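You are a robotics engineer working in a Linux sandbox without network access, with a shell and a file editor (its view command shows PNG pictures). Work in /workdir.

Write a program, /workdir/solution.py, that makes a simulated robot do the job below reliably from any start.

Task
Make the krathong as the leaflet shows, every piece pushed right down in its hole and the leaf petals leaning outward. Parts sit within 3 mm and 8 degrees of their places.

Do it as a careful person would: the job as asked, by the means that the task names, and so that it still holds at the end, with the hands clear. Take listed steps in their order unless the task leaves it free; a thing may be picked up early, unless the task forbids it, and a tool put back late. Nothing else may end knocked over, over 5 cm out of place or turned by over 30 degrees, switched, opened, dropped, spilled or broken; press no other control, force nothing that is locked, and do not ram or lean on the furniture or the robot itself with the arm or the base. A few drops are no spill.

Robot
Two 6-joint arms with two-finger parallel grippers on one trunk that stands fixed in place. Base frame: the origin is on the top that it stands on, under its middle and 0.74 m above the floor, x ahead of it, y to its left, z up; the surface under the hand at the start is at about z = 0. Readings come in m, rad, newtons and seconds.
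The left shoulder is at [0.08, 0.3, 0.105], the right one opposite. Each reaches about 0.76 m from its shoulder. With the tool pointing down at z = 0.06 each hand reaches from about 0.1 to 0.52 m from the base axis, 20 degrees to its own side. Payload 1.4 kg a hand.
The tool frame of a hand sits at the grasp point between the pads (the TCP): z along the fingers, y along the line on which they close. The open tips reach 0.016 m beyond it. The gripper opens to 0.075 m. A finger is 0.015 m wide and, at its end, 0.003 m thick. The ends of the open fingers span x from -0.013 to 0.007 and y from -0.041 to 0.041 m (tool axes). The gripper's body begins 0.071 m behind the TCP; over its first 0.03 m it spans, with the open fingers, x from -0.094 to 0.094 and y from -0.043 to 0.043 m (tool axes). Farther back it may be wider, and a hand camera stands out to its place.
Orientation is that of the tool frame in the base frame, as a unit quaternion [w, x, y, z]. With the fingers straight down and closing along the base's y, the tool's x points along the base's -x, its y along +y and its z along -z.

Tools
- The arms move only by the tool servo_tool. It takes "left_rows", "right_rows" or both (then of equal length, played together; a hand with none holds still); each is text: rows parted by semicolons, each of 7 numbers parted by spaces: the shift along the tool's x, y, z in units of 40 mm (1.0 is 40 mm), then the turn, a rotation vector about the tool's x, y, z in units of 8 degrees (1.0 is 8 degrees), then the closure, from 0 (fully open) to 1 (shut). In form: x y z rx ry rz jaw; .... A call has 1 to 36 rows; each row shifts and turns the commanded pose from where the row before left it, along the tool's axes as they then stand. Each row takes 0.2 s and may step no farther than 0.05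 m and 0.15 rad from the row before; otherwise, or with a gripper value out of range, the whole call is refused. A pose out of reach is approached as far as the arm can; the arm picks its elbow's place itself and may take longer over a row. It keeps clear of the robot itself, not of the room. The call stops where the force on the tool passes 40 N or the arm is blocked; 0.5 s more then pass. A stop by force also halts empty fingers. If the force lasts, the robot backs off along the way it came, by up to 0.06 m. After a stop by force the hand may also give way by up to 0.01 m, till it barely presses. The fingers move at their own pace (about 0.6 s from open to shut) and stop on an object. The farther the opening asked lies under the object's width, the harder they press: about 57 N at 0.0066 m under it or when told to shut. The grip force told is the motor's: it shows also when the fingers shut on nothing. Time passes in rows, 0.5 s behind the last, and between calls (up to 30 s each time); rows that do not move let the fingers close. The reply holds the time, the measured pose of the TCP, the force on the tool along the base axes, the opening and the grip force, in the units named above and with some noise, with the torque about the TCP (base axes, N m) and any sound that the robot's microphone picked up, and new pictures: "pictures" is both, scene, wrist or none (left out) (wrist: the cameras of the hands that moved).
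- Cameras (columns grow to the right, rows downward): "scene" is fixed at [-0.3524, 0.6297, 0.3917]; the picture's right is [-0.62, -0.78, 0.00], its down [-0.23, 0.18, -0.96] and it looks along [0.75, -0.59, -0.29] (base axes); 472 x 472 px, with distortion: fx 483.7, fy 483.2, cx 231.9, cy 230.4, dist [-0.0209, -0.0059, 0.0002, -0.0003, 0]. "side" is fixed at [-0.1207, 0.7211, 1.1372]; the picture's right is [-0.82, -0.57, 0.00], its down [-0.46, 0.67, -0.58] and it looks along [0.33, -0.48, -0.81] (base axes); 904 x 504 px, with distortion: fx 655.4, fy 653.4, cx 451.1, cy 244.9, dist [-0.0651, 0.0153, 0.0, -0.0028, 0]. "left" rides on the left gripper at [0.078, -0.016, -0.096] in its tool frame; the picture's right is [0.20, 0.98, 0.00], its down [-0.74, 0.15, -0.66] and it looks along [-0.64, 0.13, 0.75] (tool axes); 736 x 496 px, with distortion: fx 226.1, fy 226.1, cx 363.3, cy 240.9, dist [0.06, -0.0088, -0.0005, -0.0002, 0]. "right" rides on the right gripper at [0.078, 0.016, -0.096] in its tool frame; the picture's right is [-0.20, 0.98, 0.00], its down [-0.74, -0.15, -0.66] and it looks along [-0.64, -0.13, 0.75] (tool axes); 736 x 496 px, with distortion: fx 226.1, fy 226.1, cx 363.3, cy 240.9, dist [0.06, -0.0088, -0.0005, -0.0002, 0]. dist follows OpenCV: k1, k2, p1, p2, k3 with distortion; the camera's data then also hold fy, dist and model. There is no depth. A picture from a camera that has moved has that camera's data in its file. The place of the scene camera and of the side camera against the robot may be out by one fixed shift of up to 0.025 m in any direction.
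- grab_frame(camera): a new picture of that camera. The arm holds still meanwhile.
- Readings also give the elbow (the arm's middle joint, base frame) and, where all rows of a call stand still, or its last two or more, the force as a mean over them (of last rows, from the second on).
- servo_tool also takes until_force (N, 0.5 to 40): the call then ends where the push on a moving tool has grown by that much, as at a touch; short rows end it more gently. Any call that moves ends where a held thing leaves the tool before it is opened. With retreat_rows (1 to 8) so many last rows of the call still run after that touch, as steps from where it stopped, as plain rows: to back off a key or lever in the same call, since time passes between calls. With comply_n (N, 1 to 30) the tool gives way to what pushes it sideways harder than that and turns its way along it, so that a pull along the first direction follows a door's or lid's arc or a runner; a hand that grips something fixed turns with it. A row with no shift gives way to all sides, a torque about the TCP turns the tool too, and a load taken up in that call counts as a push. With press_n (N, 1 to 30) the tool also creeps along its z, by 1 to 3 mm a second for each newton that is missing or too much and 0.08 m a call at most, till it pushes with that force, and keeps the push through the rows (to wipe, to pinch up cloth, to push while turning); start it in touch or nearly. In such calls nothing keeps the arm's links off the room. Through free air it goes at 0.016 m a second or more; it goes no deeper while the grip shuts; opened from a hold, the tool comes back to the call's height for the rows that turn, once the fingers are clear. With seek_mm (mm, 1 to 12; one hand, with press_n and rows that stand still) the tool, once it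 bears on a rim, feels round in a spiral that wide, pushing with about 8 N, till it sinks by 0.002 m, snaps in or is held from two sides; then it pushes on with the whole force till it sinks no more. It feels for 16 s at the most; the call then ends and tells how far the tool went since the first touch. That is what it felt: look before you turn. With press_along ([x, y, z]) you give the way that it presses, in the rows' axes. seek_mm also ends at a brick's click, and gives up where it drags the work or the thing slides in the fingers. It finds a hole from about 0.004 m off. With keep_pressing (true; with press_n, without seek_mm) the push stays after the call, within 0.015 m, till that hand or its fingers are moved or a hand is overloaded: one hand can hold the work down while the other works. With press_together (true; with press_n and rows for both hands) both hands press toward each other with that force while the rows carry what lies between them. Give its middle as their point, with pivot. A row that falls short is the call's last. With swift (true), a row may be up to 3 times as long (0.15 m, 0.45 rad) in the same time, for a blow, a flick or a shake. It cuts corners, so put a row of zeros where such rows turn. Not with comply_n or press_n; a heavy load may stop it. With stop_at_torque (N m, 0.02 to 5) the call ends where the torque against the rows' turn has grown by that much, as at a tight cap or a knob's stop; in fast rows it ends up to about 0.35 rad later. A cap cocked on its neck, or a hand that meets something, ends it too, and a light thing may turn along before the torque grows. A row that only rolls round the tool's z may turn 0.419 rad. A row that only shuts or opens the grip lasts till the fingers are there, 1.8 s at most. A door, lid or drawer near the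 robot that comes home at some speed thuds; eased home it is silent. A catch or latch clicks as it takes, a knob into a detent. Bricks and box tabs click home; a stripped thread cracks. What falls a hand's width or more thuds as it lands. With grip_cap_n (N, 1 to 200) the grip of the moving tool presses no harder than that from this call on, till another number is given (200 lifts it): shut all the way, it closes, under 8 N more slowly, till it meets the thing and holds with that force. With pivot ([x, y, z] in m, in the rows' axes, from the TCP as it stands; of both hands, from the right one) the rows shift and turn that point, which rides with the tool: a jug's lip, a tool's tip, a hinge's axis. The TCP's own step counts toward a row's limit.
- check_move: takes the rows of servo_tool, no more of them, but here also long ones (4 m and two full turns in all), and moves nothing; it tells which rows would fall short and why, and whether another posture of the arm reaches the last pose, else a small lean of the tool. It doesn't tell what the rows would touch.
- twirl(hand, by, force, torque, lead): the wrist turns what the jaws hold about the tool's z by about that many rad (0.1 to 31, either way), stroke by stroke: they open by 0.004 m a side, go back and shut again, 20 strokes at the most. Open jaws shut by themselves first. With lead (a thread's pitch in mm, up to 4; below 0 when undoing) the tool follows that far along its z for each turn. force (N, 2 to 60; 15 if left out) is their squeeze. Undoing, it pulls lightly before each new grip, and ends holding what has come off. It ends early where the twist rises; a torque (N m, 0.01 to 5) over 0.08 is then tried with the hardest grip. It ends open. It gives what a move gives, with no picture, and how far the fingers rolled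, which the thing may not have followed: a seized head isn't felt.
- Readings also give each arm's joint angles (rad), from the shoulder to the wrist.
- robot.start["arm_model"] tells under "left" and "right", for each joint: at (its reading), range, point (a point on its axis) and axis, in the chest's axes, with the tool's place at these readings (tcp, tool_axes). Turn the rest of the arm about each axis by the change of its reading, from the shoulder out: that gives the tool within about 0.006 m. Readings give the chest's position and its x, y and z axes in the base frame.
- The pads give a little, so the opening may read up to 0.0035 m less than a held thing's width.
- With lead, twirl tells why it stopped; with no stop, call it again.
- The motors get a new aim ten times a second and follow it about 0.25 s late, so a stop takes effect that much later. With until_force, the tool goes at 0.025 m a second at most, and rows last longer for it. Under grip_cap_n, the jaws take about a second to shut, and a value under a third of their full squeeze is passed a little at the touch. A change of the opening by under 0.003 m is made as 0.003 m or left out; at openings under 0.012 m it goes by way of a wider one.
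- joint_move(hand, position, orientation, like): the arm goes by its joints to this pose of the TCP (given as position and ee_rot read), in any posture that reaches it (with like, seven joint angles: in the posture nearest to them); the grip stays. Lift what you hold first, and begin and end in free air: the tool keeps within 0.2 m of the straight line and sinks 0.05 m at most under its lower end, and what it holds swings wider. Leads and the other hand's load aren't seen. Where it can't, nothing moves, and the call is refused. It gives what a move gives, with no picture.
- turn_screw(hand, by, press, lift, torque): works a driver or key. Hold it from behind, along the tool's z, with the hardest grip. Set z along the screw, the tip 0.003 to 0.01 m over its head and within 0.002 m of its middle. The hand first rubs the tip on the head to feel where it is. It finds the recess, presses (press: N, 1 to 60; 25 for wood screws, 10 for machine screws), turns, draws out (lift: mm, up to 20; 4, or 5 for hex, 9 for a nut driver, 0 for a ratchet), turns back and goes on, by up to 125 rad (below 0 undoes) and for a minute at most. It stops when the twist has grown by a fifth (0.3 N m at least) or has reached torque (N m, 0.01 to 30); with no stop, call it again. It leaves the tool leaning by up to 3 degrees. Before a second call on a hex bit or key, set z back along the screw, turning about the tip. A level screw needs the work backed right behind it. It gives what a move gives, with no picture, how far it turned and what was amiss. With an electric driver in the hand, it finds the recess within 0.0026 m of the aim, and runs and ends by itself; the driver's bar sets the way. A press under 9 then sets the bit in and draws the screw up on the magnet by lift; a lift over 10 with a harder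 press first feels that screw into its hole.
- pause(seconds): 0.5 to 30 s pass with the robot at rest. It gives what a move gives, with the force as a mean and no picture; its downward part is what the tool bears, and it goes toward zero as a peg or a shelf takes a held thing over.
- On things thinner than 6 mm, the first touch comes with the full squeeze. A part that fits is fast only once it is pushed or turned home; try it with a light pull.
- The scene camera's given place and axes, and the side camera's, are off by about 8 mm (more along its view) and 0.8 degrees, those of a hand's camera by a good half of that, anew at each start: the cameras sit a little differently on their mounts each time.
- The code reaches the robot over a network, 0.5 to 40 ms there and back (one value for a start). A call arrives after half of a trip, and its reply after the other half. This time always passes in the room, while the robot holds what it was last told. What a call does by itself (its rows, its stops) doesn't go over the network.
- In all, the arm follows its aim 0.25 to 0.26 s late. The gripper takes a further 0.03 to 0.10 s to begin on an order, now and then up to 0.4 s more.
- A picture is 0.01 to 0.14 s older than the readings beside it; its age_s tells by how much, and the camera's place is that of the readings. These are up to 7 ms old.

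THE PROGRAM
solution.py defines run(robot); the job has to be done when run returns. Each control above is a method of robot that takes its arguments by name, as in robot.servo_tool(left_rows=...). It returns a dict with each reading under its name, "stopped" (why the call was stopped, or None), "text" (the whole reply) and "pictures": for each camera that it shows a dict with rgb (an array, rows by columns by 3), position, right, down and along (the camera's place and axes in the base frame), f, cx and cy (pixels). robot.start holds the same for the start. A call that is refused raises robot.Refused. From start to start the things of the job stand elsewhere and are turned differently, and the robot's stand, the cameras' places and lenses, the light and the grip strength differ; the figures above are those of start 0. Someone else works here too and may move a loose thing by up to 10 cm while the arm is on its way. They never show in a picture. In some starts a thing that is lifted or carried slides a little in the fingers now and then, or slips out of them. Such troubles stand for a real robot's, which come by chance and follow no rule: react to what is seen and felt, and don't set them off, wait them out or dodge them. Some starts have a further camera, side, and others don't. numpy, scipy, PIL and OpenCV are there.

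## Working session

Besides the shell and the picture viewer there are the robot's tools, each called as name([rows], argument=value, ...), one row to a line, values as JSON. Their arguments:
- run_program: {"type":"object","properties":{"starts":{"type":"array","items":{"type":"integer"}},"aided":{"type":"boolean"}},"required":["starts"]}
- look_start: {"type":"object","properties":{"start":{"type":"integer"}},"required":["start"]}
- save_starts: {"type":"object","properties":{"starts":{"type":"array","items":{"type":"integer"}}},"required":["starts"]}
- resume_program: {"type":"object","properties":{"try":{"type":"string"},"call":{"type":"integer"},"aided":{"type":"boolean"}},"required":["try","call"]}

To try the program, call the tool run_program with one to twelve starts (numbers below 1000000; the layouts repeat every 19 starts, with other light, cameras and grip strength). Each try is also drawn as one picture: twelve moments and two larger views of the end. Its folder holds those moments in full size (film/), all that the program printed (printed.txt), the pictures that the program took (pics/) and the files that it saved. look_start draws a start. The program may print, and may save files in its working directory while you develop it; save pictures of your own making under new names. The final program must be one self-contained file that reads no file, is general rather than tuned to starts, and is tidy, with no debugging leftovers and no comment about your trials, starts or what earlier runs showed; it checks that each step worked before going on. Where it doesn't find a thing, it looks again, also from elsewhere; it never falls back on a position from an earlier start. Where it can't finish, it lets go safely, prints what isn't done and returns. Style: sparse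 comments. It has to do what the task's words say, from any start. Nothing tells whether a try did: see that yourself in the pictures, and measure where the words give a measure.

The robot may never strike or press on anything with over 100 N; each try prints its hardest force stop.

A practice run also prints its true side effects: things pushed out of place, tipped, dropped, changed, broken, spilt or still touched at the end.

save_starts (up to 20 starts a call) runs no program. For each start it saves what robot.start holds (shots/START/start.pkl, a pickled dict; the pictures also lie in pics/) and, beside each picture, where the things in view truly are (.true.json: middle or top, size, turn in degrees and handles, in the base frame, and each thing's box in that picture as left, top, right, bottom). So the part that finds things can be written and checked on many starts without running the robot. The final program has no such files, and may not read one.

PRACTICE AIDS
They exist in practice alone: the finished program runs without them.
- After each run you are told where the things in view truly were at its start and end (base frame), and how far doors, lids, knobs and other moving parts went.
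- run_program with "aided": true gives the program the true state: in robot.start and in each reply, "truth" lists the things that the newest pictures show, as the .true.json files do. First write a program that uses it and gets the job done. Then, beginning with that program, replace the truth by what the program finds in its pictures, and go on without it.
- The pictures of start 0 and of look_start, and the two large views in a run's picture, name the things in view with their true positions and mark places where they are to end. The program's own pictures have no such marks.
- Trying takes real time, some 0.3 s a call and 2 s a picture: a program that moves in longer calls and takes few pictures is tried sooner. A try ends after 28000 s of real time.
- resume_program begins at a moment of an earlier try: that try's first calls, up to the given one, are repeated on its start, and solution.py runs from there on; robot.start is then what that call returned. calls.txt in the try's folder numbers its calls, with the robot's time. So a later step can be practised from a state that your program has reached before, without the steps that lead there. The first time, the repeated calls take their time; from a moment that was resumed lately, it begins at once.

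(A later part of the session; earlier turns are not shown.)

```bash
cd /workdir && cat prog/j_job.py prog/b_fit.py
```

```text
# ---------------------------------------------------------------- the job

class Job(Worker):
    """Works through the leaflet, and looks again whenever the map is in doubt."""

    def count_seated(self):
        for piece in list(self.loose):
            for k in self.free_holes(piece.kind):
                if piece.quality > SURE[piece.kind] - 0.1 and in_place(piece.kind, inv(self.hole(k)) @ piece.T):
                    self.seat(piece, k)

    def look_again(self):
        """Maps the table anew."""
        self.park()
        self.unseen = [block((0.14, -0.8, 0), (0.7, 0.7, 0.15))] * self.stale
        try:
            views = [view for arm in self.arms for view in self.sweep(arm, 7)]
            matches = self.align(views)
            if self.gone(matches, self.base):
                above = []
                for arm in self.arms:
                    above += self.survey(arm, apply(self.base.T, ring(0.1)), 2, (0.26, 0.34), above)
                self.trace_base(above)
                views += above
            if any(self.gone(matches, rack) for rack in self.racks):
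                self.racks = [locate_rack([view for view in views if view.arm is arm], arm.hand) or rack
                              for arm, rack in zip(self.arms, self.racks)]
        finally:
            self.unseen = []
        self.stale = False
        self.search(views)

    def clear_doubts(self, kind):
        for piece in [piece for piece in self.loose if not piece.sure and piece.kind == kind]:
            for radius in (0.06, 0.13):
                if self.missing(kind):
                    self.look_closer(piece.centre, radius)
        if self.missing(kind) and not any(piece.kind == kind and piece.sure for piece in self.loose):
            self.look_again()
        self.count_seated()

    def work_on(self, kind):
        """Does the next step for this kind of piece."""
        if self.stale:
            self.look_again()
        for arm in self.arms:
            if arm.held:
                return self.carry_on(arm)
        self.clear_doubts(kind)
        if not self.free_holes(kind):
            return None
        pieces, outlook = [piece for piece in self.loose if piece.kind == kind], self.outlook(kind)
        plan = self.choose(pieces, outlook)
        if not plan or plan.risk > 4.5:
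            for piece in [plan.piece] if plan else pieces:
                shove = piece.sure and self.plan_shove(piece, outlook)
                if shove and (not plan or shove.cost < 2 * plan.risk - 4):
                    return self.shove(shove)
        if not plan:
            raise Setback('no %s can be taken' % kind)
        return self.pick(plan)

    def attempted(self, step, *arguments):
        """Tells whether a step worked; if not, the hands are taken clear and its pose is shunned from then on."""
        self.attempt = None
        try:
            step(*arguments)
            return True
        except (Setback, self.robot.Refused, ValueError, IndexError) as why:
            print('Setback:', why)
        self.failed += [self.attempt] * (self.attempt is not None)
        for arm in self.arms:
            if self.room(arm, arm.q[None], arm.width, self.obstacles(), self.load(arm))[0] < 6 * MM:
                with contextlib.suppress(Setback, self.robot.Refused):
                    self.withdraw(arm, 30 * MM)
        return False

    def let_go(self):
        for arm in self.arms:
            for _ in range(3):
                if arm.held:
                    self.attempted(self.lay_down, arm, self.outlook(arm.held.kind))

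    def set_kind(self, kind):
        setbacks = 0
        for _ in range(4 * len(self.free_holes(kind)) + 14):
            if not self.free_holes(kind) or setbacks > 7:
                break
            done = len(self.seated)
            setbacks += not self.attempted(self.work_on, kind)
            setbacks *= len(self.seated) <= done
        self.let_go()

    def set_all(self):
        for _ in range(3):
            for kind in COUNTS:
                self.set_kind(kind)
            seated = set(self.seated)
            if self.stale:
                self.attempted(self.look_again)
            if self.attempted(self.inspect, sorted(seated)) and seated == set(self.seated):
                break

    def make(self):
        if any(self.attempted(self.look_around) for _ in range(3)):
            self.set_all()
        any(self.attempted(self.park) for _ in range(3))
        for kind in COUNTS:
            if self.free_holes(kind):
                print('Not done: %d of %d %s holes are not filled' % (len(self.free_holes(kind)), COUNTS[kind], kind))
        if len(self.seated) == len(HOLES):
            print('The krathong is made.')


def run(robot):
    Job(robot).make()

# ---------------------------------------------------------------- shapes

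BEVELS = unit([v for v in itertools.product((-1, 0, 1), repeat=3) if any(v)])


class Solid:
    """A convex body."""

    def __init__(self, points, colour=None):
        hull = ConvexHull(points)
        eq = hull.equations
        self.colour, self.points = colour, hull.points[hull.vertices]
        self.planes = eq[np.unique(np.round(eq, 5), axis=0, return_index=True)[1]]
        self.bounds = np.vstack([self.planes, np.c_[BEVELS, -(self.points @ BEVELS.T).max(0)]])
        self.centre = (self.points.min(0) + self.points.max(0)) / 2
        self.radius = norm(self.points - self.centre).max()
        self.edges = [(*hull.points[np.delete(hull.simplices[i], k)], eq[i, :3], eq[j, :3])
                      for i, near in enumerate(hull.neighbors) for k, j in enumerate(near)
                      if i < j and eq[i, :3] @ eq[j, :3] < 0.9995]

    def distance(self, P):
        return (self.bounds[:, :3] @ P.T + self.bounds[:, 3:]).max(0)

    def crossed(self, eye, P, grow=0.0):
        """Whether the solid lies on the way from the eye to each point."""
        d = P - eye
        t = np.clip(d @ (self.centre - eye) / (d * d).sum(1), 0, 1)
        hit = norm(eye + t[:, None] * d - self.centre) < self.radius + grow
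        if hit.any():
            a = self.planes[:, :3] @ eye + self.planes[:, 3] - grow
            b = d[hit] @ self.planes[:, :3].T
            t = -a / np.where(np.abs(b) < 1e-12, 1e-12, b)
            hit[hit] = np.where(b < 0, t, 0).max(1).clip(0) < np.where(b >= 0, t, 1).min(1).clip(None, 1)
        return hit


def box(low, high):
    return np.array(list(itertools.product(*zip(low, high))), float)


def ring(radius, z=0.0, n=16):
    return radius * polar(2 * np.pi * np.arange(n) / n) + z * EZ


def lathe(profile, n=16):
    return np.vstack([ring(r, z, n) for r, z in profile])


class Shape:
    """Coloured solids, and marks: lines or polygons on their faces, counter-clockwise about the face's normal."""

    def __init__(self, solids, marks=(), step=2.5 * MM):
        self.solids = solids
        self.points = np.vstack([solid.points for solid in solids])
        self.hull = Solid(box(self.points.min(0), self.points.max(0)))
        rows, colours, owner = [], [], []
        for solid in solids:
            for a, b, n1, n2 in solid.edges if solid.colour else ():
                for p in along(a, b, min(step, solid.radius / 7)):
                    rows.append([p, unit(b - a), n1, n2, n1 + n2])
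                    colours.append(solid.colour)
                    owner.append(-1)
        for k, (corners, normal, colour) in enumerate(marks):
            for a, b in zip(corners, np.roll(corners, -1, 0) if len(corners) > 2 else corners[1:]):
                for p in along(a, b, step):
                    rows.append([p, unit(b - a), normal, -normal, np.cross(b - a, normal)])
                    colours.append(colour)
                    owner.append(k)
        self.rows, self.colours, self.owner = np.array(rows).reshape(-1, 5, 3), np.array(colours), np.array(owner)

    def distance(self, P):
        return np.min([solid.distance(P) for solid in self.solids], 0)

    def crossed(self, eye, P, grow=0.0):
        hit = self.hull.crossed(eye, P, grow)
        if hit.any():
            hit[hit] = np.any([solid.crossed(eye, P[hit], grow) for solid in self.solids], 0)
        return hit

    def outline(self, eye):
        """Points of the contour seen from the eye, with its direction, its outer side and its colour."""
        P, tangent, n1, n2, out = self.rows.transpose(1, 0, 2)
        ray = unit(eye - P)
        f1, f2 = (ray * n1).sum(1), (ray * n2).sum(1)
        k = np.flatnonzero(np.where(self.owner < 0, f1 * f2 < 0, f1 > 0.3))
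        side = unit(np.cross(tangent[k], ray[k]))
        side *= np.sign((side * out[k]).sum(1))[:, None]
        free = ~self.crossed(eye, P[k] + np.where(self.owner[k, None] >= 0, 3 * MM * ray[k], 0.3 * MM * side))
        for solid in self.solids:
            same = self.colours[k] == solid.colour
            if same.any():
                free[same] &= ~solid.crossed(eye, (P[k] + 0.8 * MM * side - 0.1 * ray[k])[same])
        k = k[free]
        return P[k], tangent[k], side[free], self.colours[k]


class Node:
    """A pose under estimation, with what is known of it beforehand. Without a spread it is fixed."""

    def __init__(self, T, spread=None, parent=None):
        self.parent, self.cover = parent, np.zeros((6, 6))
        self.reset(T, spread)

    def reset(self, T, spread=None):
        self.T, self.prior, self.info = T, T, None
        if spread is not None:
            sigma = np.concatenate([np.broadcast_to(s, 3) for s in spread])
            A = np.kron(np.eye(2), T[:3, :3])
            self.info = A.T @ np.diag(sigma ** -2.0) @ A

    def loosen(self, spread):
        """Takes the last fit as what is known, less sure by the spread."""
        self.reset(self.T, spread)
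        self.info = np.linalg.inv(np.linalg.inv(self.info) + self.cover)

    def line(self):
        return [self] + (self.parent.line() if self.parent else [])

    def world(self):
        return self.parent.world() @ self.T if self.parent else self.T


class Thing:
    """A shape at a place."""

    def __init__(self, shape, T=np.eye(4), spread=None, parent=None):
        self.shape, self.node = shape, Node(T, spread, parent)

    @property
    def T(self):
        return self.node.world()

    def distance(self, P):
        return self.shape.distance(apply(inv(self.T), P))

    def crossed(self, eye, P, grow=0.0):
        back = inv(self.T)
        return self.shape.crossed(apply(back, eye), apply(back, P), grow)


# ---------------------------------------------------------------- pictures, and fitting shapes to them

def camera_pose(picture):
    return pose(frame(picture['along'], picture['right']), picture['position'])


class Lens:
    def __init__(self, picture):
        self.f = np.array([picture['f'], picture.get('fy', picture['f'])], float)
        self.c = np.array([picture['cx'], picture['cy']]) - 0.5
        self.dist = np.array(picture.get('dist', np.zeros(5)), float)
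        self.K = np.array([[self.f[0], 0, self.c[0]], [0, self.f[1], self.c[1]], [0, 0, 1]])
        self.size = np.array(picture['rgb'].shape[1::-1])

    def project(self, P):
        z = np.maximum(P[..., 2], MM)
        x, y = P[..., 0] / z, P[..., 1] / z
        k1, k2, p1, p2, k3 = self.dist
        r2 = np.minimum(x * x + y * y, 4.5)
        k = 1 + r2 * (k1 + r2 * (k2 + r2 * k3))
        u = x * k + 2 * p1 * x * y + p2 * (r2 + 2 * x * x)
        v = y * k + 2 * p2 * x * y + p1 * (r2 + 2 * y * y)
        return np.stack([u, v], -1) * self.f + self.c

    def rays(self, uv):
        uv = np.asarray(uv, float)
        if not uv.size:
            return np.zeros((0, 3))
        stop = (cv2.TERM_CRITERIA_COUNT, 20, 0)
        xy = cv2.undistortPointsIter(uv.reshape(-1, 1, 2), self.K, self.dist, None, None, stop).reshape(uv.shape)
        return unit(np.concatenate([xy, np.ones_like(xy[..., :1])], -1))

    def covers(self, P, margin=3):
        uv = self.project(P)
        return (P[..., 2] > 0.02) & np.all((uv >= margin) & (uv <= self.size - 1 - margin), -1)


def sample(image, uv):
    flat = np.clip(uv, -99, 4000).astype(np.float32).reshape(-1, 2)
    grid = np.zeros((len(flat) // 1000 * 1000 + 1000, 2), np.float32)
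    grid[:len(flat)] = flat
    out = cv2.remap(image, grid.reshape(-1, 1000, 2), None, cv2.INTER_LINEAR)
    return out.reshape((-1,) + image.shape[2:])[:len(flat)].reshape(uv.shape[:-1] + image.shape[2:])


TINTS = ['plain', 'hidden', 'green', 'orange', 'purple', 'yellow', 'red', 'white']


class View:
    """A picture from a hand's camera, with the pose of that hand and what was in the way."""

    def __init__(self, arm, rgb, others=()):
        self.arm, self.rgb, self.others = arm, rgb, list(others)
        self.q, self.width = arm.q, arm.width
        self.renew()

    def renew(self, T=None, spread=(1.5 * MM, 0.25 * DEG)):
        self.node = Node(self.arm.tool(self.q) if T is None else T, spread)
        self.mount = self.arm.mount()
        self.blockers = [Thing(gripper(self.width), parent=self.node)] + self.others

    def camera(self):
        return self.node.world() @ self.mount

    def eye(self):
        return self.camera()[:3, 3]

    def pixel(self, P):
        return self.arm.lens.project(apply(inv(self.camera()), P))

    def colour(self, uv):
        return sample(self.rgb, uv) * self.arm.gains

    def tints(self):
        """For each pixel, which of TINTS it shows."""
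        red, green, blue = np.moveaxis(cv2.GaussianBlur(self.rgb * self.arm.gains, (0, 0), 0.7) + 4, -1, 0)
        u, v = np.log(green / red), np.log(blue / red)
        rows, columns = np.mgrid[2:len(red):4, 2:len(red[0]):4]
        rays = self.ray(np.c_[columns.ravel(), rows.ravel()])
        free = self.sees(self.eye() + rays * np.minimum(self.eye()[2] / np.maximum(-rays[:, 2:], 1e-3), 0.6), grow=3 * MM)
        hidden = cv2.resize(np.uint8(~free).reshape(rows.shape), red.shape[::-1], interpolation=cv2.INTER_NEAREST) > 0
        tests = [hidden, (u > 0.06) & (v < 0.05), (v < -1.15) & (u < 0.17 * v - 0.16), (u < -0.35) & (v > u + 0.25),
                 v < -1.2, (u < -0.45) & (v > u - 0.33), (v > -0.22) & (red > 70)]
        return np.uint8(np.select(tests, range(1, len(TINTS))))

    def unclaimed(self):
        return self.tints

    def claim(self, things):
        """Leaves only the tints that these things don't explain."""
        self.unclaimed = self.tints.copy()
        for thing in things:
            for solid in thing.shape.solids:
                local = apply(inv(self.camera()) @ thing.T, solid.points)
                if self.arm.lens.covers(local, -40).all():
                    corners = cv2.convexHull(np.int32(np.rint(self.arm.lens.project(local))))
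                    cv2.fillConvexPoly(self.unclaimed, corners, TINTS.index('hidden'))
                    cv2.polylines(self.unclaimed, [corners], True, TINTS.index('hidden'), 2)

    def tint_at(self, P):
        local = apply(np.float32(inv(self.camera())), np.float32(P))
        uv = np.rint(self.arm.lens.project(local)).astype(int)
        inside = (local[:, 2] > 0.02) & np.all((uv >= 0) & (uv < self.arm.lens.size), 1)
        return np.where(inside, self.unclaimed[uv[:, 1] * inside, uv[:, 0] * inside], TINTS.index('hidden'))

    def ray(self, uv):
        return self.arm.lens.rays(uv) @ self.camera()[:3, :3].T

    def sees(self, P, things=(), grow=MM):
        seen, eye = self.arm.lens.covers(apply(inv(self.camera()), P)), self.eye()
        for thing in itertools.chain(self.blockers, things):
            if seen.any():
                seen[seen] = ~thing.crossed(eye, P[seen], grow)
        return seen


# Mixes of red, green and blue that are higher inside a thing of this colour than around it,
# and the least step across its edge as a part of the brightness.
CUES = {'dark': ((-0.5, -0.5, 0), 0.10), 'light': ((0.5, 0.6, -0.4), 0.08), 'green': ((-1, 1.08, -0.22), 0.06),
        'white': ((-0.3, 0, 1), 0.08), 'orange': ((0.35, 0, -1), 0.08), 'purple': ((0.2, -1, 0.6), 0.08),
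        'yellow': ((0.35, 0.35, -1), 0.08), 'red': ((0.75, -1, 0.2), 0.05), 'tan': ((0.3, -0.4, -0.5), 0.06),
        'pale': ((-0.75, 1, 0), 0.05), 'band': ((0.6, -1, 0.5), 0.06)}

# A blossom's outline is ragged, so its points count for little.
BLOSSOMS, BLOSSOM_TRUST = ('orange', 'purple'), 0.1


def find_edges(view, uv, normal, colours, reach):
    """The shift along each normal to the likeliest edge, and a weight for it."""
    s = np.arange(-reach - 2.5, reach + 2.75, 0.5)
    line = uv[:, None] + s[:, None] * normal[:, None]
    side = 0.6 * normal[:, None, ::-1] * [1, -1]
    profile = (view.colour(line + side) + view.colour(line - side)) / 2
    mix = np.array([CUES[c][0] for c in colours])
    least = np.array([CUES[c][1] for c in colours])
    level = ndimage.maximum_filter1d(profile[..., :2].mean(-1), 9, axis=1) + 12
    fall = -7 * ndimage.gaussian_filter1d(np.einsum('nsc,nc->ns', profile, mix), 1.3, axis=1, order=1)
    strength = fall / level / least[:, None]
    peak = (fall >= np.roll(fall, 1, 1)) & (fall >= np.roll(fall, -1, 1)) & (np.abs(s) <= reach + 0.5)
    merit = np.where(peak, np.sqrt(strength.clip(0)) * np.exp(-0.5 * (s / reach) ** 2), 0)
    i, k = np.arange(len(uv)), np.argmax(merit, 1).clip(1, len(s) - 2)
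    a, b, c = fall[i, k - 1], fall[i, k], fall[i, k + 1]
    shift = s[k] + 0.25 * (a - c) / np.minimum(a - 2 * b + c, -1e-6)
    return shift.clip(-reach - 1, reach + 1), np.where(peak[i, k], (strength[i, k] - 0.8).clip(0, 1), 0)


def match(view, thing, others, reach):
    """Pairs the thing's contour with edges in the picture."""
    T = thing.T
    P, tangent, side, colours = thing.shape.outline(apply(inv(T), view.eye()))
    k = view.sees(apply(T, P), [other for other in others if other is not thing])
    if not k.any():
        return None
    P, tangent, side, colours = P[k], tangent[k], side[k], colours[k]
    uv = view.pixel(apply(T, P))
    normal = unit(view.pixel(apply(T, P + 1e-4 * tangent)) - uv)[:, ::-1] * [1, -1]
    normal *= np.sign(((view.pixel(apply(T, P + 1e-4 * side)) - uv) * normal).sum(1))[:, None]
    shift, weight = find_edges(view, uv, normal, colours, reach + ('orange' in colours))
    return SimpleNamespace(view=view, thing=thing, P=P, normal=normal, goal=(uv * normal).sum(1) + shift,
                           weight=weight, miss=shift, colours=colours, rough=1 + (colours == 'orange'),
                           trust=np.where(np.isin(colours, BLOSSOMS), BLOSSOM_TRUST, 1))


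def agreement(matches, thing, colours=None, view=None, within=1.2):
    """The part of a thing's contour that lies on an edge, and how many of its points were in sight."""
    hits = [(m.weight * (np.abs(m.miss) < within * m.rough))[np.isin(m.colours, colours or m.colours)]
            for m in matches if m.thing is thing and view in (None, m.view)]
    hits = np.concatenate(hits + [[]])
    return hits.sum() / max(len(hits), 1), len(hits)


def fit(views, things, others=(), reaches=(8, 5, 3, 2, 2), fixed=()):
    """Moves the free nodes till the things' contours lie on the pictures' edges."""
    nodes = {n: None for item in [*views, *things] for n in item.node.line() if n.info is not None and n not in fixed}
    slot = {n: slice(6 * k, 6 * k + 6) for k, n in enumerate(nodes)}
    for reach in reaches:
        matches = [m for m in (match(view, thing, others, reach) for view in views for thing in things) if m]
        for scale in (0.8, 0.45, 0.3):
            H, g = np.zeros((6 * len(nodes),) * 2), np.zeros(6 * len(nodes))
            for m in matches:
                W = apply(m.thing.T, m.P)
                at = (m.view.pixel(W + 1e-5 * np.eye(4, 3)[:, None]) * m.normal).sum(-1)
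                slope, m.miss = (at[:3] - at[3]).T / 1e-5, m.goal - at[3]
                J = np.zeros((len(W), len(g)))
                for sign, line in ((1, m.thing.node.line()), (-1, m.view.node.line())):
                    for n in line:
                        if n in slot:
                            T = n.world()
                            local = slope @ T[:3, :3]
                            J[:, slot[n]] += sign * np.hstack([local, np.cross(apply(inv(T), W), local)])
                w = m.trust * m.weight / (1 + (m.miss / (scale * reach * m.rough)) ** 2) ** 2 / (0.3 * reach * m.rough) ** 2
                # A thing may look a little thicker or thinner than it is, which tells nothing of its pose.
                swell = 0.2 * MM * norm(slope) * (m.colours != 'band')
                weighted = J * w[:, None] - np.outer(w * swell, (w * swell) @ J) / (w @ swell ** 2 + 1)
                H += J.T @ weighted
                g += m.miss @ weighted
            for n in nodes:
                H[slot[n], slot[n]] += n.info
                g[slot[n]] -= n.info @ untwist(inv(n.prior) @ n.T)
            step = np.linalg.solve(H, g)
            for n in nodes:
                n.T = n.T @ twist(step[slot[n]])
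    cover = np.linalg.inv(H)
    for n in nodes:
        n.cover = cover[slot[n], slot[n]]
    return matches
```

```bash
cd /workdir && cat prog/d_rig.py; cat dev/full.py dev/devlib.py mk.sh
```

```text
# ---------------------------------------------------------------- the arms

OPEN = 75 * MM
ROOM, FAR = 10 * MM, 35 * MM
PARK, ALOFT = np.array([[0, -0.35, 1.6, 1.3, 1.57, 0], [0, -0.25, 0.9, 1.3, 1.57, 0]])
# How far the hand may go for a turn of each joint.
LEVERS = np.array([0.45, 0.45, 0.35, 0.25, 0.2, 0.12])
SHAKE = 0.012 * np.array([1, 1, -1.4, 0.8, -1, 1])
# What the readings may be out by: joint zeros, the foot's pose, the camera's pose on the hand, and sag.
ERROR_SPREAD = np.r_[DEG * np.array([1, 1, 1, 4, 4, 2]), [12 * MM] * 3, [DEG] * 3, [6 * MM] * 3, [0.5 * DEG] * 3,
                     [0.3 * DEG] * 4]


class Arm:
    def __init__(self, hand, start):
        self.hand, self.error, self.held = hand, np.zeros(len(ERROR_SPREAD)), None
        self.gains = np.ones(3, np.float32)
        # Near its present posture: how a picture has corrected the pose, and how far the aim must lead the tool.
        self.drift, self.lead = np.eye(4), np.zeros(3)
        self.read(start)
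        self.aim, self.asked = self.q, OPEN
        picture = start['pictures'][hand]
        self.lens = Lens(picture)
        self.given_mount = inv(fk(hand, self.q)) @ camera_pose(picture)

    def read(self, reply):
        angles = np.delete(reply[self.hand + '_joint angles'], 2)
        finer = ik(self.hand, pose(fk(self.hand, angles)[:3, :3], reply[self.hand + '_position']))
        self.q = finer if np.abs(finer - angles).max() < 0.01 else angles
        self.width, self.squeeze = reply[self.hand + '_grip_width'], reply[self.hand + '_gripper_force']

    def offsets(self, q, error):
        fore = q[..., 1] + q[..., 2] - np.pi / 2
        sag = np.zeros(np.shape(q))
        sag[..., 1] = error[18] * np.sin(q[..., 1]) + error[19] * np.cos(fore)
        sag[..., 2] = error[20] * np.cos(fore)
        sag[..., 3] = error[21] * np.cos(fore + q[..., 3])
        return error[:6] + sag

    def stand(self, error):
        return self.drift @ pose(p=foot(self.hand)) @ twist(error[6:12]) @ pose(p=-foot(self.hand))

    def mount(self, error=None):
        return self.given_mount @ twist((self.error if error is None else error)[12:18])

    def tool(self, q=None, error=None):
        """Where the tool truly is at these readings."""
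        q, error = self.q if q is None else q, self.error if error is None else error
        return self.stand(error) @ fk(self.hand, q + self.offsets(q, error))

    def joints(self, T):
        """The readings at which the tool truly is at these poses."""
        q = ik(self.hand, inv(self.stand(self.error)) @ T)
        return q - self.offsets(q - self.error[:6], self.error)

    def balls(self, q, width, load=None):
        """Centres and radii of balls that fill the arm: the links first, then the hand and its load."""
        stand, local = self.stand(self.error), hand_balls(self.hand, width, load)
        tool, points = chain(self.hand, q + self.offsets(q, self.error))
        up = np.cross(points[:, 4] - points[:, 3], np.cross(EZ, points[:, 0] - foot(self.hand)))
        corner = points[:, 1] + 0.035 * unit(points[:, 2] - points[:, 1] + 0.2 * (points[:, 1] - points[:, 0]))
        links = np.concatenate([LINK_BLEND @ points, np.stack([corner, points[:, 4] + 0.055 * unit(up)], 1)], 1)
        centres = np.concatenate([links, apply(tool, local[..., :3])], 1)
        return apply(stand, centres), np.r_[LINK_RADII, hand_balls(self.hand, 0, load)[:, 3]]

    def blockers(self, joints=5):
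        """The arm as it hides things from a camera, up to a joint or whole."""
        points = np.vstack([foot(self.hand), chain(self.hand, self.q + self.offsets(self.q, self.error))[1][:joints]])
        links = [Solid(np.vstack([a + 0.04 * BEVELS, b + 0.04 * BEVELS])) for a, b in zip(points, points[1:])]
        motor = Shape([Solid(lathe([(0.033, -0.08), (0.033, -0.2)], 8) - CRANK * EX),
                       Solid(box((0, -0.034, -0.122), (0.104, 0.01, -0.09)) * [1, SIDE[self.hand], 1])])
        hand = [Thing(motor, self.tool()), Thing(gripper(self.width), self.tool())]
        return [Thing(Shape(links), self.stand(self.error))] + hand * (joints == 5)


def link_balls():
    ends = np.eye(5)
    blend = [(1 - s) * ends[a] + s * ends[a + 1] for a, count in enumerate((6, 2, 5, 2)) for s in np.arange(count) / count]
    return np.array(blend + [ends[4]]), MM * np.array([60] + [48] * 5 + [55] * 2 + [45] * 5 + [52] * 3 + [55, 48])


LINK_BLEND, LINK_RADII = link_balls()
LINKS = len(LINK_RADII)


class Balls:
    """An arm as an obstacle."""

    def __init__(self, centres, radii):
        self.centres, self.radii = centres, radii
        self.points = np.vstack([centres - radii[:, None], centres + radii[:, None]])

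    def distance(self, P):
        parts = np.array_split(P, len(P) // 4000 + 1)
        return np.concatenate([(cdist(part, self.centres) - self.radii).min(1) for part in parts])


def gaps(centres, radii, things):
    """The gap between each ball and the nearest thing or the table, up to FAR."""
    flat, r = centres.reshape(-1, 3), np.broadcast_to(radii, centres.shape[:-1]).ravel()
    out = np.minimum(flat[:, 2] - r, FAR)
    low = np.flatnonzero(flat[:, 2] - r < 0.15 + FAR)
    for thing in things:
        T = thing.T
        corners = apply(T, thing.shape.points)
        a, b = corners.min(0), corners.max(0)
        near = low if b[2] < 0.15 else np.arange(len(flat))
        for k in (1, 0, 2):
            near = near[np.abs(flat[near, k] - (a[k] + b[k]) / 2) - r[near] < (b[k] - a[k]) / 2 + FAR]
        if len(near):
            out[near] = np.minimum(out[near], thing.shape.distance(apply(inv(T), flat[near])) - r[near])
    return out.reshape(centres.shape[:-1])


def rod_distance(P, a, b):
    t = (((P - a) * (b - a)).sum(-1) / ((b - a) ** 2).sum(-1)).clip(0, 1)
    return norm(P - a - t[..., None] * (b - a))


def own_gaps(hand, q, balls):
    """The gaps between a hand's balls and the zones round the robot's body, which it keeps out of by its readings."""
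    tool, points = chain(hand, q)
    P, R1 = apply(tool, balls[..., :3]), turn(EZ, -SIDE[hand] * q[:, 0])
    upper = apply(pose(R1 @ turn(EY, q[:, 1]), points[:, 0]), MM * np.array([[5, 0, 41], [-63, 0, 264]]))
    plate = np.abs(np.abs(P) - MM * np.array([61.5, 300, 0])) - MM * np.array([33.5, 102, 58])
    zones = [norm(plate.clip(0)) + plate.max(-1).clip(None, 0),
             norm(P - (foot(hand) + R1 @ (MM * np.array([16, 0, 101])))[:, None]) - 52 * MM,
             rod_distance(P, upper[:, :1], upper[:, 1:]) - 40 * MM,
             norm((P + 35 * MM * EX)[..., :2]) - 40 * MM, rod_distance(P, -0.01 * EX, 0.08 * EZ - 0.01 * EX) - 62 * MM]
    return np.min(zones, 0) - balls[..., 3] + 8 * MM * (balls[..., 3] > 20 * MM)


def shortfall(reply):
    return next((text for key, text in reply.items() if 'out of reach' in key or 'fall short' in key), None)


class Rig:
    """Moves the arms round what is known to be on the table."""

    def __init__(self, robot):
        self.robot = robot
        self.left, self.right = Arm('left', robot.start), Arm('right', robot.start)
        self.arms = (self.left, self.right)

    def other(self, arm):
        return self.right if arm is self.left else self.left

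    def obstacles(self):
        raise NotImplementedError

    def load(self, arm):
        return None

    def as_obstacle(self, arm, q=None, width=None, margin=14 * MM):
        centres, radii = arm.balls((arm.q if q is None else q)[None], arm.width if width is None else width,
                                   self.load(arm))
        return Thing(Balls(centres[0], radii + margin))

    def room(self, arm, q, width, things, load=None, each=False):
        """The least gap between the arm, in each of these postures, and the things or the robot itself."""
        centres, radii = arm.balls(q, width, load)
        out = gaps(centres[:, 2:], radii[2:], things)
        own = own_gaps(arm.hand, q, hand_balls(arm.hand, width, load))
        # With its wrist over its foot, an arm can't follow the rows.
        ahead = ((centres[:, LINKS - 3] - foot(arm.hand)) * polar(-SIDE[arm.hand] * q[:, 0])).sum(1) - 0.05
        out = np.minimum(np.minimum(out[:, LINKS - 2:], own), np.minimum(out[:, :LINKS - 2].min(1), ahead)[:, None])
        return out if each else out.min(1)

    def rows(self, arm, path, width):
        T = fk(arm.hand, np.vstack([arm.aim, path]))
        steps = untwist(inv(T[:-1]) @ T[1:]) / np.repeat([40 * MM, 8 * DEG], 3)
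        return ';'.join(' '.join('%.6f' % v for v in [*step, 1 - width / OPEN]) for step in steps)

    def take(self, reply):
        for arm in self.arms:
            arm.read(reply)
        return reply

    def aim_anew(self, arm, q):
        """Rows count from the robot's last aim; where that is in doubt, it is given outright."""
        T = fk(arm.hand, q)
        quaternion = np.roll(Rotation.from_matrix(T[:3, :3]).as_quat(), 1)
        arm.aim = q
        with contextlib.suppress(self.robot.Refused):
            self.take(self.robot.joint_move(hand=arm.hand, position=T[:3, 3].tolist(), orientation=quaternion.tolist(),
                                            like=np.insert(q, 2, 0).tolist()))

    def play(self, arm, path):
        for k in range(0, len(path), 36):
            part, lag = np.array(path[k:k + 36]), (arm.aim - arm.q).clip(-0.015, 0.015)
            rows = {arm.hand + '_rows': self.rows(arm, part, arm.asked)}
            trouble = shortfall(self.robot.check_move(**rows))
            if trouble:
                raise Setback(trouble)
            reply = self.take(self.robot.servo_tool(**rows))
            arm.aim, trouble = part[-1], reply['stopped'] or shortfall(reply)
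            if trouble:
                self.aim_anew(arm, (arm.q + lag).clip(Q_LOW, Q_HIGH))
                raise Setback(trouble)

    def grip(self, arm, width, **options):
        arm.asked = width
        self.take(self.robot.servo_tool(**{arm.hand + '_rows': self.rows(arm, [arm.aim], width)}, **options))

    def run_through(self, arm, path):
        """Follows a route through free air to its end."""
        arm.drift, arm.lead = np.eye(4), np.zeros(3)
        self.play(arm, [*path, path[-1], path[-1]])
        far, wide = gap(fk(arm.hand, arm.aim), fk(arm.hand, arm.q))
        if far > 20 * MM or wide > 0.06:
            self.aim_anew(arm, arm.aim)

    def slide(self, arm, stops, step=8 * MM, shake=0.0):
        """Goes along straight lines, bent only where a joint would pass its limit. Shaking undoes the joints' friction."""
        stops = [arm.tool(arm.aim), *shifted(np.reshape(stops, (-1, 4, 4)), arm.lead)]
        path = arm.joints(np.vstack([straight(A, B, step) for A, B in zip(stops, stops[1:])]))
        if slack(path).min() < -0.15:
            raise Setback('out of reach')
        if shake:
            path = np.vstack([path] + [path[-1]] * 8)
            k = np.arange(len(path))[::-1, None]
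            path = path + shake * SHAKE * (-1) ** k * np.minimum(k / 8, 1) * ((k <= 8) | (step < MM))
        self.play(arm, path.clip(Q_LOW, Q_HIGH))

    def settle(self, arm, T, within=0.7 * MM, point=np.zeros(3), shake=0.8):
        """Corrects the aim till the readings put this point of the tool in its place."""
        for gain in (0.7, 0.5, 0.4, 0.3):
            self.slide(arm, T, shake=shake)
            miss = apply(T, point) - apply(arm.tool(), point)
            if norm(miss * [1, 1, 0.5]) < within:
                return
            arm.lead = (arm.lead + gain * miss).clip(-8 * MM, 8 * MM)
        if norm(miss * [1, 1, 0.5]) > 6 * MM:
            raise Setback('something is in the way of the %s hand' % arm.hand)

    def raised(self, arm, q, rise):
        """A posture with the tool higher by so much, leaning outward as far as it has to."""
        T = arm.tool(q)
        axis = unit(np.cross(T[:3, 3] - foot(arm.hand), EZ))
        options = arm.joints(pose(turn(axis, DEG * np.arange(0, 60, 2)) @ T[:3, :3], T[:3, 3] + rise * EZ))
        fine = slack(options) > 0.02
        return options[np.argmax(fine)] if fine.any() else q

    def trace(self, arm, stops, things):
        """Postures at short steps through the stops, and the room at each."""
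        path = [stops[0][None]]
        for a, b in zip(stops, stops[1:]):
            n = int(np.abs(b - a) @ LEVERS / (9 * MM)) + 1
            path.append(a + (b - a) * np.arange(1, n + 1)[:, None] / n)
        path = np.vstack(path)
        return path, self.room(arm, path, max(arm.asked, arm.width), things, self.load(arm))

    def stops(self, arm, ends, things, patience):
        """Postures between which the arm keeps clear: over the top if that does, else by trees grown from both ends."""
        least = np.minimum(self.room(arm, ends, max(arm.asked, arm.width), things, self.load(arm)), ROOM) - 1.5 * MM

        def reach(*stops):
            path, room = self.trace(arm, stops, things)
            tight = room < (least + 0.05 * np.abs(path[:, None] - ends) @ LEVERS).min(1).clip(None, ROOM)
            return not tight.any(), path[max(np.argmax(np.r_[tight, True]) - 1, 0)]

        def nearest(tree, q):
            return min(tree, key=lambda branch: np.abs(branch[-1] - q) @ LEVERS)

        for attempt in range(14):
            rises = RNG.uniform(0.01, 0.07 if attempt < 7 else 0.2, 2)
            stops = [ends[0], *[self.raised(arm, q, rise) for q, rise in zip(ends, rises) if attempt], ends[1]]
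            if reach(*stops)[0]:
                return stops
        trees = [[[end]] for end in ends]
        for attempt in range(patience):
            own, far = trees[attempt % 2], trees[1 - attempt % 2]
            aim = own[RNG.integers(len(own))][-1]
            aim = self.raised(arm, aim, RNG.uniform(0, 0.1)) + RNG.normal(0, 0.3 * RNG.random() ** 2, 6) / LEVERS * 0.6
            branch = nearest(own, aim)
            tip = reach(branch[-1], aim.clip(Q_LOW + 0.03, Q_HIGH - 0.03))[1]
            if np.abs(tip - branch[-1]).max() > 0.02:
                own.append(branch + [tip])
                other = nearest(far, tip)
                if reach(tip, other[-1])[0]:
                    found = (own[-1] + other[::-1])[::-1 if attempt % 2 else 1]
                    stops, k = found[:1], 0
                    while k < len(found) - 1:
                        k = next(n for n in range(len(found) - 1, k, -1) if n == k + 1 or reach(found[k], found[n])[0])
                        stops.append(found[k])
                    return stops
        return None

    def route(self, arm, goal, things, patience=500):
        """Rows to the goal that keep clear of the things and the other arm; short ones where it is tight."""
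        ends, other = np.array([arm.aim, goal]), self.as_obstacle(self.other(arm))
        centres, radii = arm.balls(ends, max(arm.asked, arm.width), self.load(arm))
        other.shape.radii -= np.clip(ROOM - min((other.distance(each) - radii).min() for each in centres), 0, 14 * MM)
        things = things + [other]
        stops = self.stops(arm, ends, things, patience)
< truncated lines 297-359 >
...   seen = arm.lens.covers(apply(inv(mount), local), margin)
        seen[seen] = ~gripper(arm.asked).crossed(mount[:3, 3], local[seen], 3 * MM)
        return seen

from devlib import *
from core import *
class Dev(Tracer, Job):
    def look_around(self):
        super().look_around(); self.checkpoint('mapped %s' % {k: self.missing(k) for k in COUNTS}); dump(self)
def run(robot):
    S = begin(Dev, robot)
    try: S.make()
    except Exception: traceback.print_exc()
    S.checkpoint('end'); pickle.dump(S.robot.log, open('calls.pkl', 'wb'))
"""Practice-only helpers: plain dumps of what the program saw."""
import pickle, time, traceback, cv2, numpy as np
import core as C
np.set_printoptions(precision=2, suppress=True, linewidth=170)
def png(rgb): return cv2.imencode('.png', np.ascontiguousarray(rgb), [cv2.IMWRITE_PNG_COMPRESSION, 1])[1]
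def plain_start(start):
    s = dict(start); s['pictures'] = {h: dict(start['pictures'][h]) for h in ('left', 'right')}
    return s
class Recorder:
    """Mixin: notes every picture with both arms' readings."""
    def look(self, arm, *a):
        view = super().look(arm, *a)
        view.note = dict(hand=arm.hand, q={a.hand: a.q for a in self.arms}, width={a.hand: a.width for a in self.arms})
        if not getattr(self, 'mapped', False): self.__dict__.setdefault('shots', []).append(dict(view.note, png=png(view.rgb)))
        return view
def state(S):
    """The map as plain data."""
    return dict(start=plain_start(S.robot.start), error={a.hand: a.error for a in S.arms}, gains={a.hand: a.gains for a in S.arms},
                mount={a.hand: a.given_mount for a in S.arms},
                base=S.base.T if S.base else None, racks=[r.T for r in S.racks], backdrop=[(b.shape.points, b.T) for b in S.backdrop],
                loose=[(p.kind, p.T, p.quality, p.upright) for p in S.loose], seated={k: (p.kind, p.node.T) for k, p in S.seated.items()},
                held={a.hand: a.held and (a.held.kind, a.held.node.T) for a in S.arms},
                q={a.hand: a.q for a in S.arms}, aim={a.hand: a.aim for a in S.arms}, asked={a.hand: a.asked for a in S.arms},
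                extra={k: getattr(S, k) for k in getattr(S, 'KEEP', ())}, lag={a.hand: (a.drift, a.lead) for a in S.arms})
def set_state(S, d):
    for a in S.arms:
        a.error, a.gains, a.given_mount = d['error'][a.hand], d['gains'][a.hand], d['mount'][a.hand]
        a.q, a.aim, a.asked = d['q'][a.hand], d['aim'][a.hand], d['asked'][a.hand]
        if d['lag'][a.hand] is not None: a.drift, a.lead = d['lag'][a.hand]
    S.base = C.Holder(C.base_shape(tuple(sorted(d['seated']))), C.HOLES, d['base']); S.unseen = []
    S.racks = [C.Holder(C.rack_shape(s), C.rack_holes(s), T) for s, T in zip(C.SIDE, d['racks'])]
    S.backdrop = [C.Thing(C.Shape([C.Solid(P)]), T) for P, T in d['backdrop']]; S.loose = []; S.backdrop[0] = C.post(d['backdrop'][0][0][:, 1].min())
    for kind, T, quality, upright in d['loose']:
        S.loose.append(C.Piece(kind, T)); S.loose[-1].quality, S.loose[-1].upright = quality, upright
    for k, (kind, T) in d['seated'].items():
        S.seated[k] = C.Piece(kind, T); S.seated[k].node.parent = S.base.node
    for p in S.loose: p.node.cover = np.diag(np.repeat([5e-4, .02], 3) ** 2)
    for k, v in d['extra'].items(): setattr(S, k, v)
def dump(S, name='map.pkl'):
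    pickle.dump(dict(state(S), shots=S.shots, surveyed=len(S.views)), open(name, 'wb')); S.mapped = True; S.shots = []
def replay(S, s):
    for a in S.arms: a.q, a.width = s['q'][a.hand], s['width'][a.hand]
    a = getattr(S, s['hand']); o = S.other(a)
    return C.View(a, cv2.imdecode(s['png'], 1), a.blockers(3) + o.blockers())
def restore(path, cls=None, views=True):
    d = pickle.load(open(path, 'rb'))
    class R: start = d['start']
    S = (cls or C.Scout)(R()); set_state(S, d); S.shots = d['shots']
    if views:
        V = [replay(S, s) for s in d['shots']]; S.views, S.later = V[:d['surveyed']], V[d['surveyed']:]
    for a in S.arms: a.q, a.width = d['q'][a.hand], d['asked'][a.hand]
    return S
class Logged:
    """Wraps the robot: keeps every reply, prints the stops."""
    def __init__(self, robot):
        self.robot, self.start, self.Refused, self.log = robot, robot.start, robot.Refused, []
    def __getattr__(self, name):
        def call(**k):
            r = getattr(self.robot, name)(**k)
            self.log.append((name, k, {a: b for a, b in r.items() if a not in ('pictures', 'text')}))
            why = r.get('stopped') or next((v for a, v in r.items() if 'out of reach' in a), None)
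            if name == 'joint_move': print('  call', len(self.log), 'joint_move', k['hand'])
            if why and name == 'servo_tool':
                h = 'left' if 'left_rows' in k else 'right'
                print('  call', len(self.log), h, str(why)[:90], np.delete(r[h + '_joint angles'], 2), np.round(r[h + '_ft_force']))
            return r
        return call
def crop(view, things, t, half=.05, n=240, gamma=.7, others=None):
    Cm = view.camera(); d = np.asarray(t) - Cm[:3, 3]; R = C.frame(d, np.cross(d, C.EZ + [1e-3, 0, 0])); g = np.linspace(-half, half, n); X_, Y_ = np.meshgrid(g, g)
    W = np.asarray(t) + X_[..., None] * R[:, 0] + Y_[..., None] * R[:, 1]
    im = cv2.remap(np.ascontiguousarray((view.rgb * view.arm.gains)[..., ::-1]).astype(np.float32), view.pixel(W).astype(np.float32), None, cv2.INTER_CUBIC)
    im = (255 * (im.clip(0, 255) / 255.) ** gamma).astype(np.uint8); ff = C.norm(d) * (n - 1) / 2 / half
    for tg in things:
        m = C.match(view, tg, others or things, 2)
        if m is None: continue
        p = (C.apply(tg.T, m.P) - Cm[:3, 3]) @ R; uv = p[:, :2] / p[:, 2:] * ff + (n - 1) / 2
        for u, w, e in zip(uv, m.weight, m.miss):
            if np.abs(u).max() < 3000: cv2.circle(im, (int(round(u[0] * 16)), int(round(u[1] * 16))), 12, (255, 255, 0) if w > .3 and abs(e) < 1.2 else (0, 0, 255), -1, cv2.LINE_AA, 4)
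    return im
def six(T): x = C.untwist(T); return '[%.1f %.1f %.1f|%.1f %.1f %.1f]' % (*x[:3] * 1e3, *np.degrees(x[3:]))
class Tracer(Recorder):
    """Mixin: a log of the steps in log.txt, crops of every fit in fits/, and a state to resume from at each step."""
    base_calls = 0
    def calls(self): return self.base_calls + len(self.robot.log)
    def say(self, *a):
        with open('log.txt', 'a') as f: print('%d' % self.calls(), *a, file=f)
    def checkpoint(self, what):
        import os; os.makedirs('states', exist_ok=True)
        if self.robot.log and self.robot.log[-1][0] != 'servo_tool': self.grip(self.left, self.left.asked)
        pickle.dump(dict(state(self), calls=self.calls()), open('states/%04d.pkl' % self.calls(), 'wb')); self.say('==', what, '(%.0f s)' % (time.time() - self.t0))
    quiet = False
    def fix(self, arms, pieces, holders=()):
        before = [p.node.T for p in pieces]; seen = super().fix(arms, pieces, holders)
        seen.drawn = [*holders, *(self.seated.values() if self.base in holders else ()), *pieces]
        if pieces and not self.quiet: self.note(seen, pieces[0], before[0])
        return seen
    def gone(self, matches, holder):
        out = super().gone(matches, holder); a = C.agreement(matches, holder, ['dark', 'light']); self.share = 'sh%.2f/%d' % a
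        if holder is self.base and self.seated:
            b = np.array([C.agreement(matches, p, ['green', 'yellow']) for p in self.seated.values()]); self.share += ',%.2f/%d' % (b[:, 0] @ b[:, 1] / max(b[:, 1].sum(), 1), b[:, 1].sum())
        if out: self.say('  gone', self.holders().index(holder), self.share)
        return out
    share = ''
    def note(self, seen, p, before):
        import os; os.makedirs('fits', exist_ok=True)
        at = C.apply(p.T, [0, 0, .015 if p.kind != 'incense' else .03])
        for v in seen.views:
            im = crop(v, seen.drawn, at, .055 if p.kind == 'petal' else .045, others=seen.others); cv2.putText(im, '%d%s q%.2f' % (self.calls(), v.arm.hand[0], p.quality), (2, 12), 0, .45, (255, 255, 255))
            cv2.imwrite('fits/%04d%s.jpg' % (self.calls(), v.arm.hand[0]), im, [cv2.IMWRITE_JPEG_QUALITY, 92])
        k = getattr(self, 'target', None); holder = [a for a in self.arms if a.held is p]
        self.say('  fix', p.kind[:3], 'q%.2f' % p.quality, 'moved', six(C.inv(before) @ p.node.T), 'dr', *['%.1f' % (1e3 * C.norm(v.node.T[:3, 3] - v.node.prior[:3, 3])) for v in seen.views],
                 *(['hole', '%.1f|%.1f' % tuple(np.multiply(C.off_place(p.kind, C.inv(self.hole(k)) @ p.T), [1e3, 1 / C.DEG])), 'tip', np.round(1e3 * C.apply(C.inv(self.hole(k)) @ p.T, C.TIP), 1), 's%.2f' % (1e3 * C.tip_doubt(p)[0])] if k is not None else []),
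                 *['w%.1f f%.1f l%d' % (a.width * 1e3, a.squeeze, C.lean(p.node.T) / C.DEG) for a in holder], self.share); self.share = ''
    def pick(self, plan):
        self.checkpoint('pick %s %s tilt %d by %s  lean %d risk %.1f cost %.1f' % (plan.piece.kind, plan.piece.centre.round(3), np.degrees(np.arccos(plan.piece.T[2, 2].clip(-1, 1))), plan.arm.hand,
                        C.lean(C.inv(plan.G)) / C.DEG, plan.risk, plan.cost))
        return super().pick(plan)
    def close(self, arm, *a):
        n = len(self.robot.log); ok = super().close(arm, *a)
        self.say('  closed', a[0].kind, ok, *['%s%.1f/%.1f' % (c[0][0], c[2][arm.hand + '_grip_width'] * 1e3, c[2][arm.hand + '_gripper_force']) for c in self.robot.log[n:]]); return ok
    def attempted(self, step, *a):
        def wrapped(*a):
            try: return step(*a)
            except C.Setback as why:
                tb = traceback.extract_tb(why.__traceback__); self.say('!! SETBACK', why, '<', ' '.join(f.name for f in tb[1:] if 'devlib' not in f.filename)); raise
            except Exception:
                self.say('!!!! BUG', traceback.format_exc()[-600:].replace('\n', ' | ')); raise C.Setback('bug')
        import io, contextlib
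        with contextlib.redirect_stdout(io.StringIO()) as out: ok = super().attempted(wrapped, *a)
        for line in out.getvalue().split('\n'):
            if line.startswith('  call'): self.say(line)
        return ok
    def look_closer(self, spot, *a, **k):
        super().look_closer(spot, *a, **k); self.say('  closer', spot.round(3), a, [(p.kind[:3], '%.2f' % p.quality, int(np.degrees(np.arccos(p.T[2, 2].clip(-1, 1))))) for p in self.loose if C.norm((p.centre - spot)[:2]) < .13])
    def look_again(self, *a):
        self.checkpoint('look again'); super().look_again(*a); self.say('  missing', {k: self.missing(k) for k in C.COUNTS})
    def seat(self, piece, k):
        super().seat(piece, k); self.say('++ SEATED', k, piece.kind)
    def suspects(self, views, holes, unseen):
        out = super().suspects(views, holes, unseen)
        for k in holes:
            p = self.seated[k]; m = [x for x in (C.match(v, p, self.things(), 1.5) for v in views) if x]
            self.say('  fix-seated' if k not in out else '  suspect', k, 'q%.2f n%d' % (C.quality(m, p), C.agreement(m, p)[1]), six(C.inv(C.HOLES[k][1]) @ p.node.T))
        return out
    def inspect(self, holes):
        if holes: self.checkpoint('inspect %s' % (holes if len(holes) < 5 else len(holes)))
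        return super().inspect(holes)
    def shove(self, plan):
        self.checkpoint('shove %s by %s to %s cost %.1f' % (plan.piece.centre.round(3), plan.arm.hand, plan.end[:2, 3].round(3), plan.cost)); return super().shove(plan)
    def trace_base(self, views):
        T = self.base.T; super().trace_base(views); self.say('  base moved', six(C.inv(T) @ self.base.T))
    def set_in(self, arm, k, *a):
        self.checkpoint('set %s in %d by %s lean %d' % (arm.held.kind, k, arm.hand, C.lean(arm.held.node.T) / C.DEG)); self.target = k
        try: return super().set_in(arm, k, *a)
        finally: self.target = None
    def upright(self, arm, plan):
        self.checkpoint('upright %s by %s lean %d swing %d cost %.1f at %s' % (arm.held.kind, arm.hand, C.lean(arm.held.node.T) / C.DEG, plan.swing / C.DEG, plan.cost, arm.tool(plan.q)[:3, 3].round(2)))
        super().upright(arm, plan); T = arm.held.node.T; self.say('  lean now %d hold %.1f' % (C.lean(T) / C.DEG, 1e3 * C.in_pads(C.apply(T, C.GRIPS[arm.held.kind].line)).max()))
    def lay_down(self, arm, *a):
        self.checkpoint('lay down %s by %s' % (arm.held.kind, arm.hand)); return super().lay_down(arm, *a)
    def check_hold(self, arm, *a, **k):
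        before = arm.held.node.T; self.quiet = True
        try: seen = super().check_hold(arm, *a, **k)
        finally: self.quiet = False
        self.note(seen, arm.held, before); return seen
def begin(cls, robot, path=None):
    """A job on this robot, from the start or from a saved state."""
    if not path:
        S = cls(Logged(robot))
    else:
        d = pickle.load(open(path, 'rb')); now = robot.start; L = Logged(robot); L.start = d['start']; S = cls(L); set_state(S, d)
        S.base_calls = d.get('calls', 0)
        for a in S.arms:
            a.read(now); h = d['held'][a.hand]
            if now['time_s'] < .5: a.aim, a.asked, a.drift, a.lead, S.base_calls = a.q, C.OPEN, np.eye(4), np.zeros(3), 0
            if h:
                a.held = C.Piece(h[0], h[1]); g = C.GRIPS[h[0]]; a.held.quality = .6
                a.held.shape = C.piece_shape(h[0], round(min(a.width / g.width, 1), 2) if h[0] not in C.STICKS else 1.); a.held.node.cover = np.diag(np.repeat([1e-3, .04], 3) ** 2)
    S.t0 = time.time(); S.mapped = bool(path); return S
def true_names(S):
    """Practice only: the simulator's numbering of the mapped pieces."""
    import sys; sys.path.insert(0, '/workdir/tmp'); from truth import start_truth
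    soft = [p for p in S.loose if p.kind not in C.STICKS]; P = np.array([p.centre for p in soft])
    n = min(range(19), key=lambda n: C.cdist(P, [t['centre'] for t in start_truth(n)]).min(1).mean()); T = start_truth(n); names = {}
    for p in soft:
        same = [t for t in T if p.kind in t['name']]; k = C.cdist([p.centre], [t['centre'] for t in same]).argmin()
        names[p] = '%s%d@%s' % (p.kind, k + 1, np.round(same[k]['centre'][:2], 2))
    return n, names
def saved_map(robot, pattern='/workdir/runs/0*_start*/map.pkl'):
    """The newest map saved for this very start."""
    import glob
    for p in sorted(glob.glob(pattern))[::-1]:
        try: s = pickle.load(open(p, 'rb'))['start']
        except Exception: continue
        a, b = s['pictures']['left'], robot.start['pictures']['left']
        if np.abs(cv2.blur(a['rgb'], (9, 9)).astype(float) - cv2.blur(b['rgb'], (9, 9))).mean() < 1.5 and p.split('/')[-2][:3] >= '035': return p
    raise SystemExit('no map of this start')
#!/bin/bash
# mk.sh [dev-file]: builds build/core.py; with a dev file, solution.py becomes that file (imports a frozen copy of core)
cd /workdir; cat prog/[a-z]_*.py > build/core.py
if [ -n "$1" ]; then v=$(date +%d%H%M%S); mkdir -p build/v$v; cp build/core.py dev/devlib.py build/v$v/
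 { echo "import sys; sys.path.insert(0, '/workdir/build/v$v')"; cat "$1"; } > solution.py; echo v$v; fi
```

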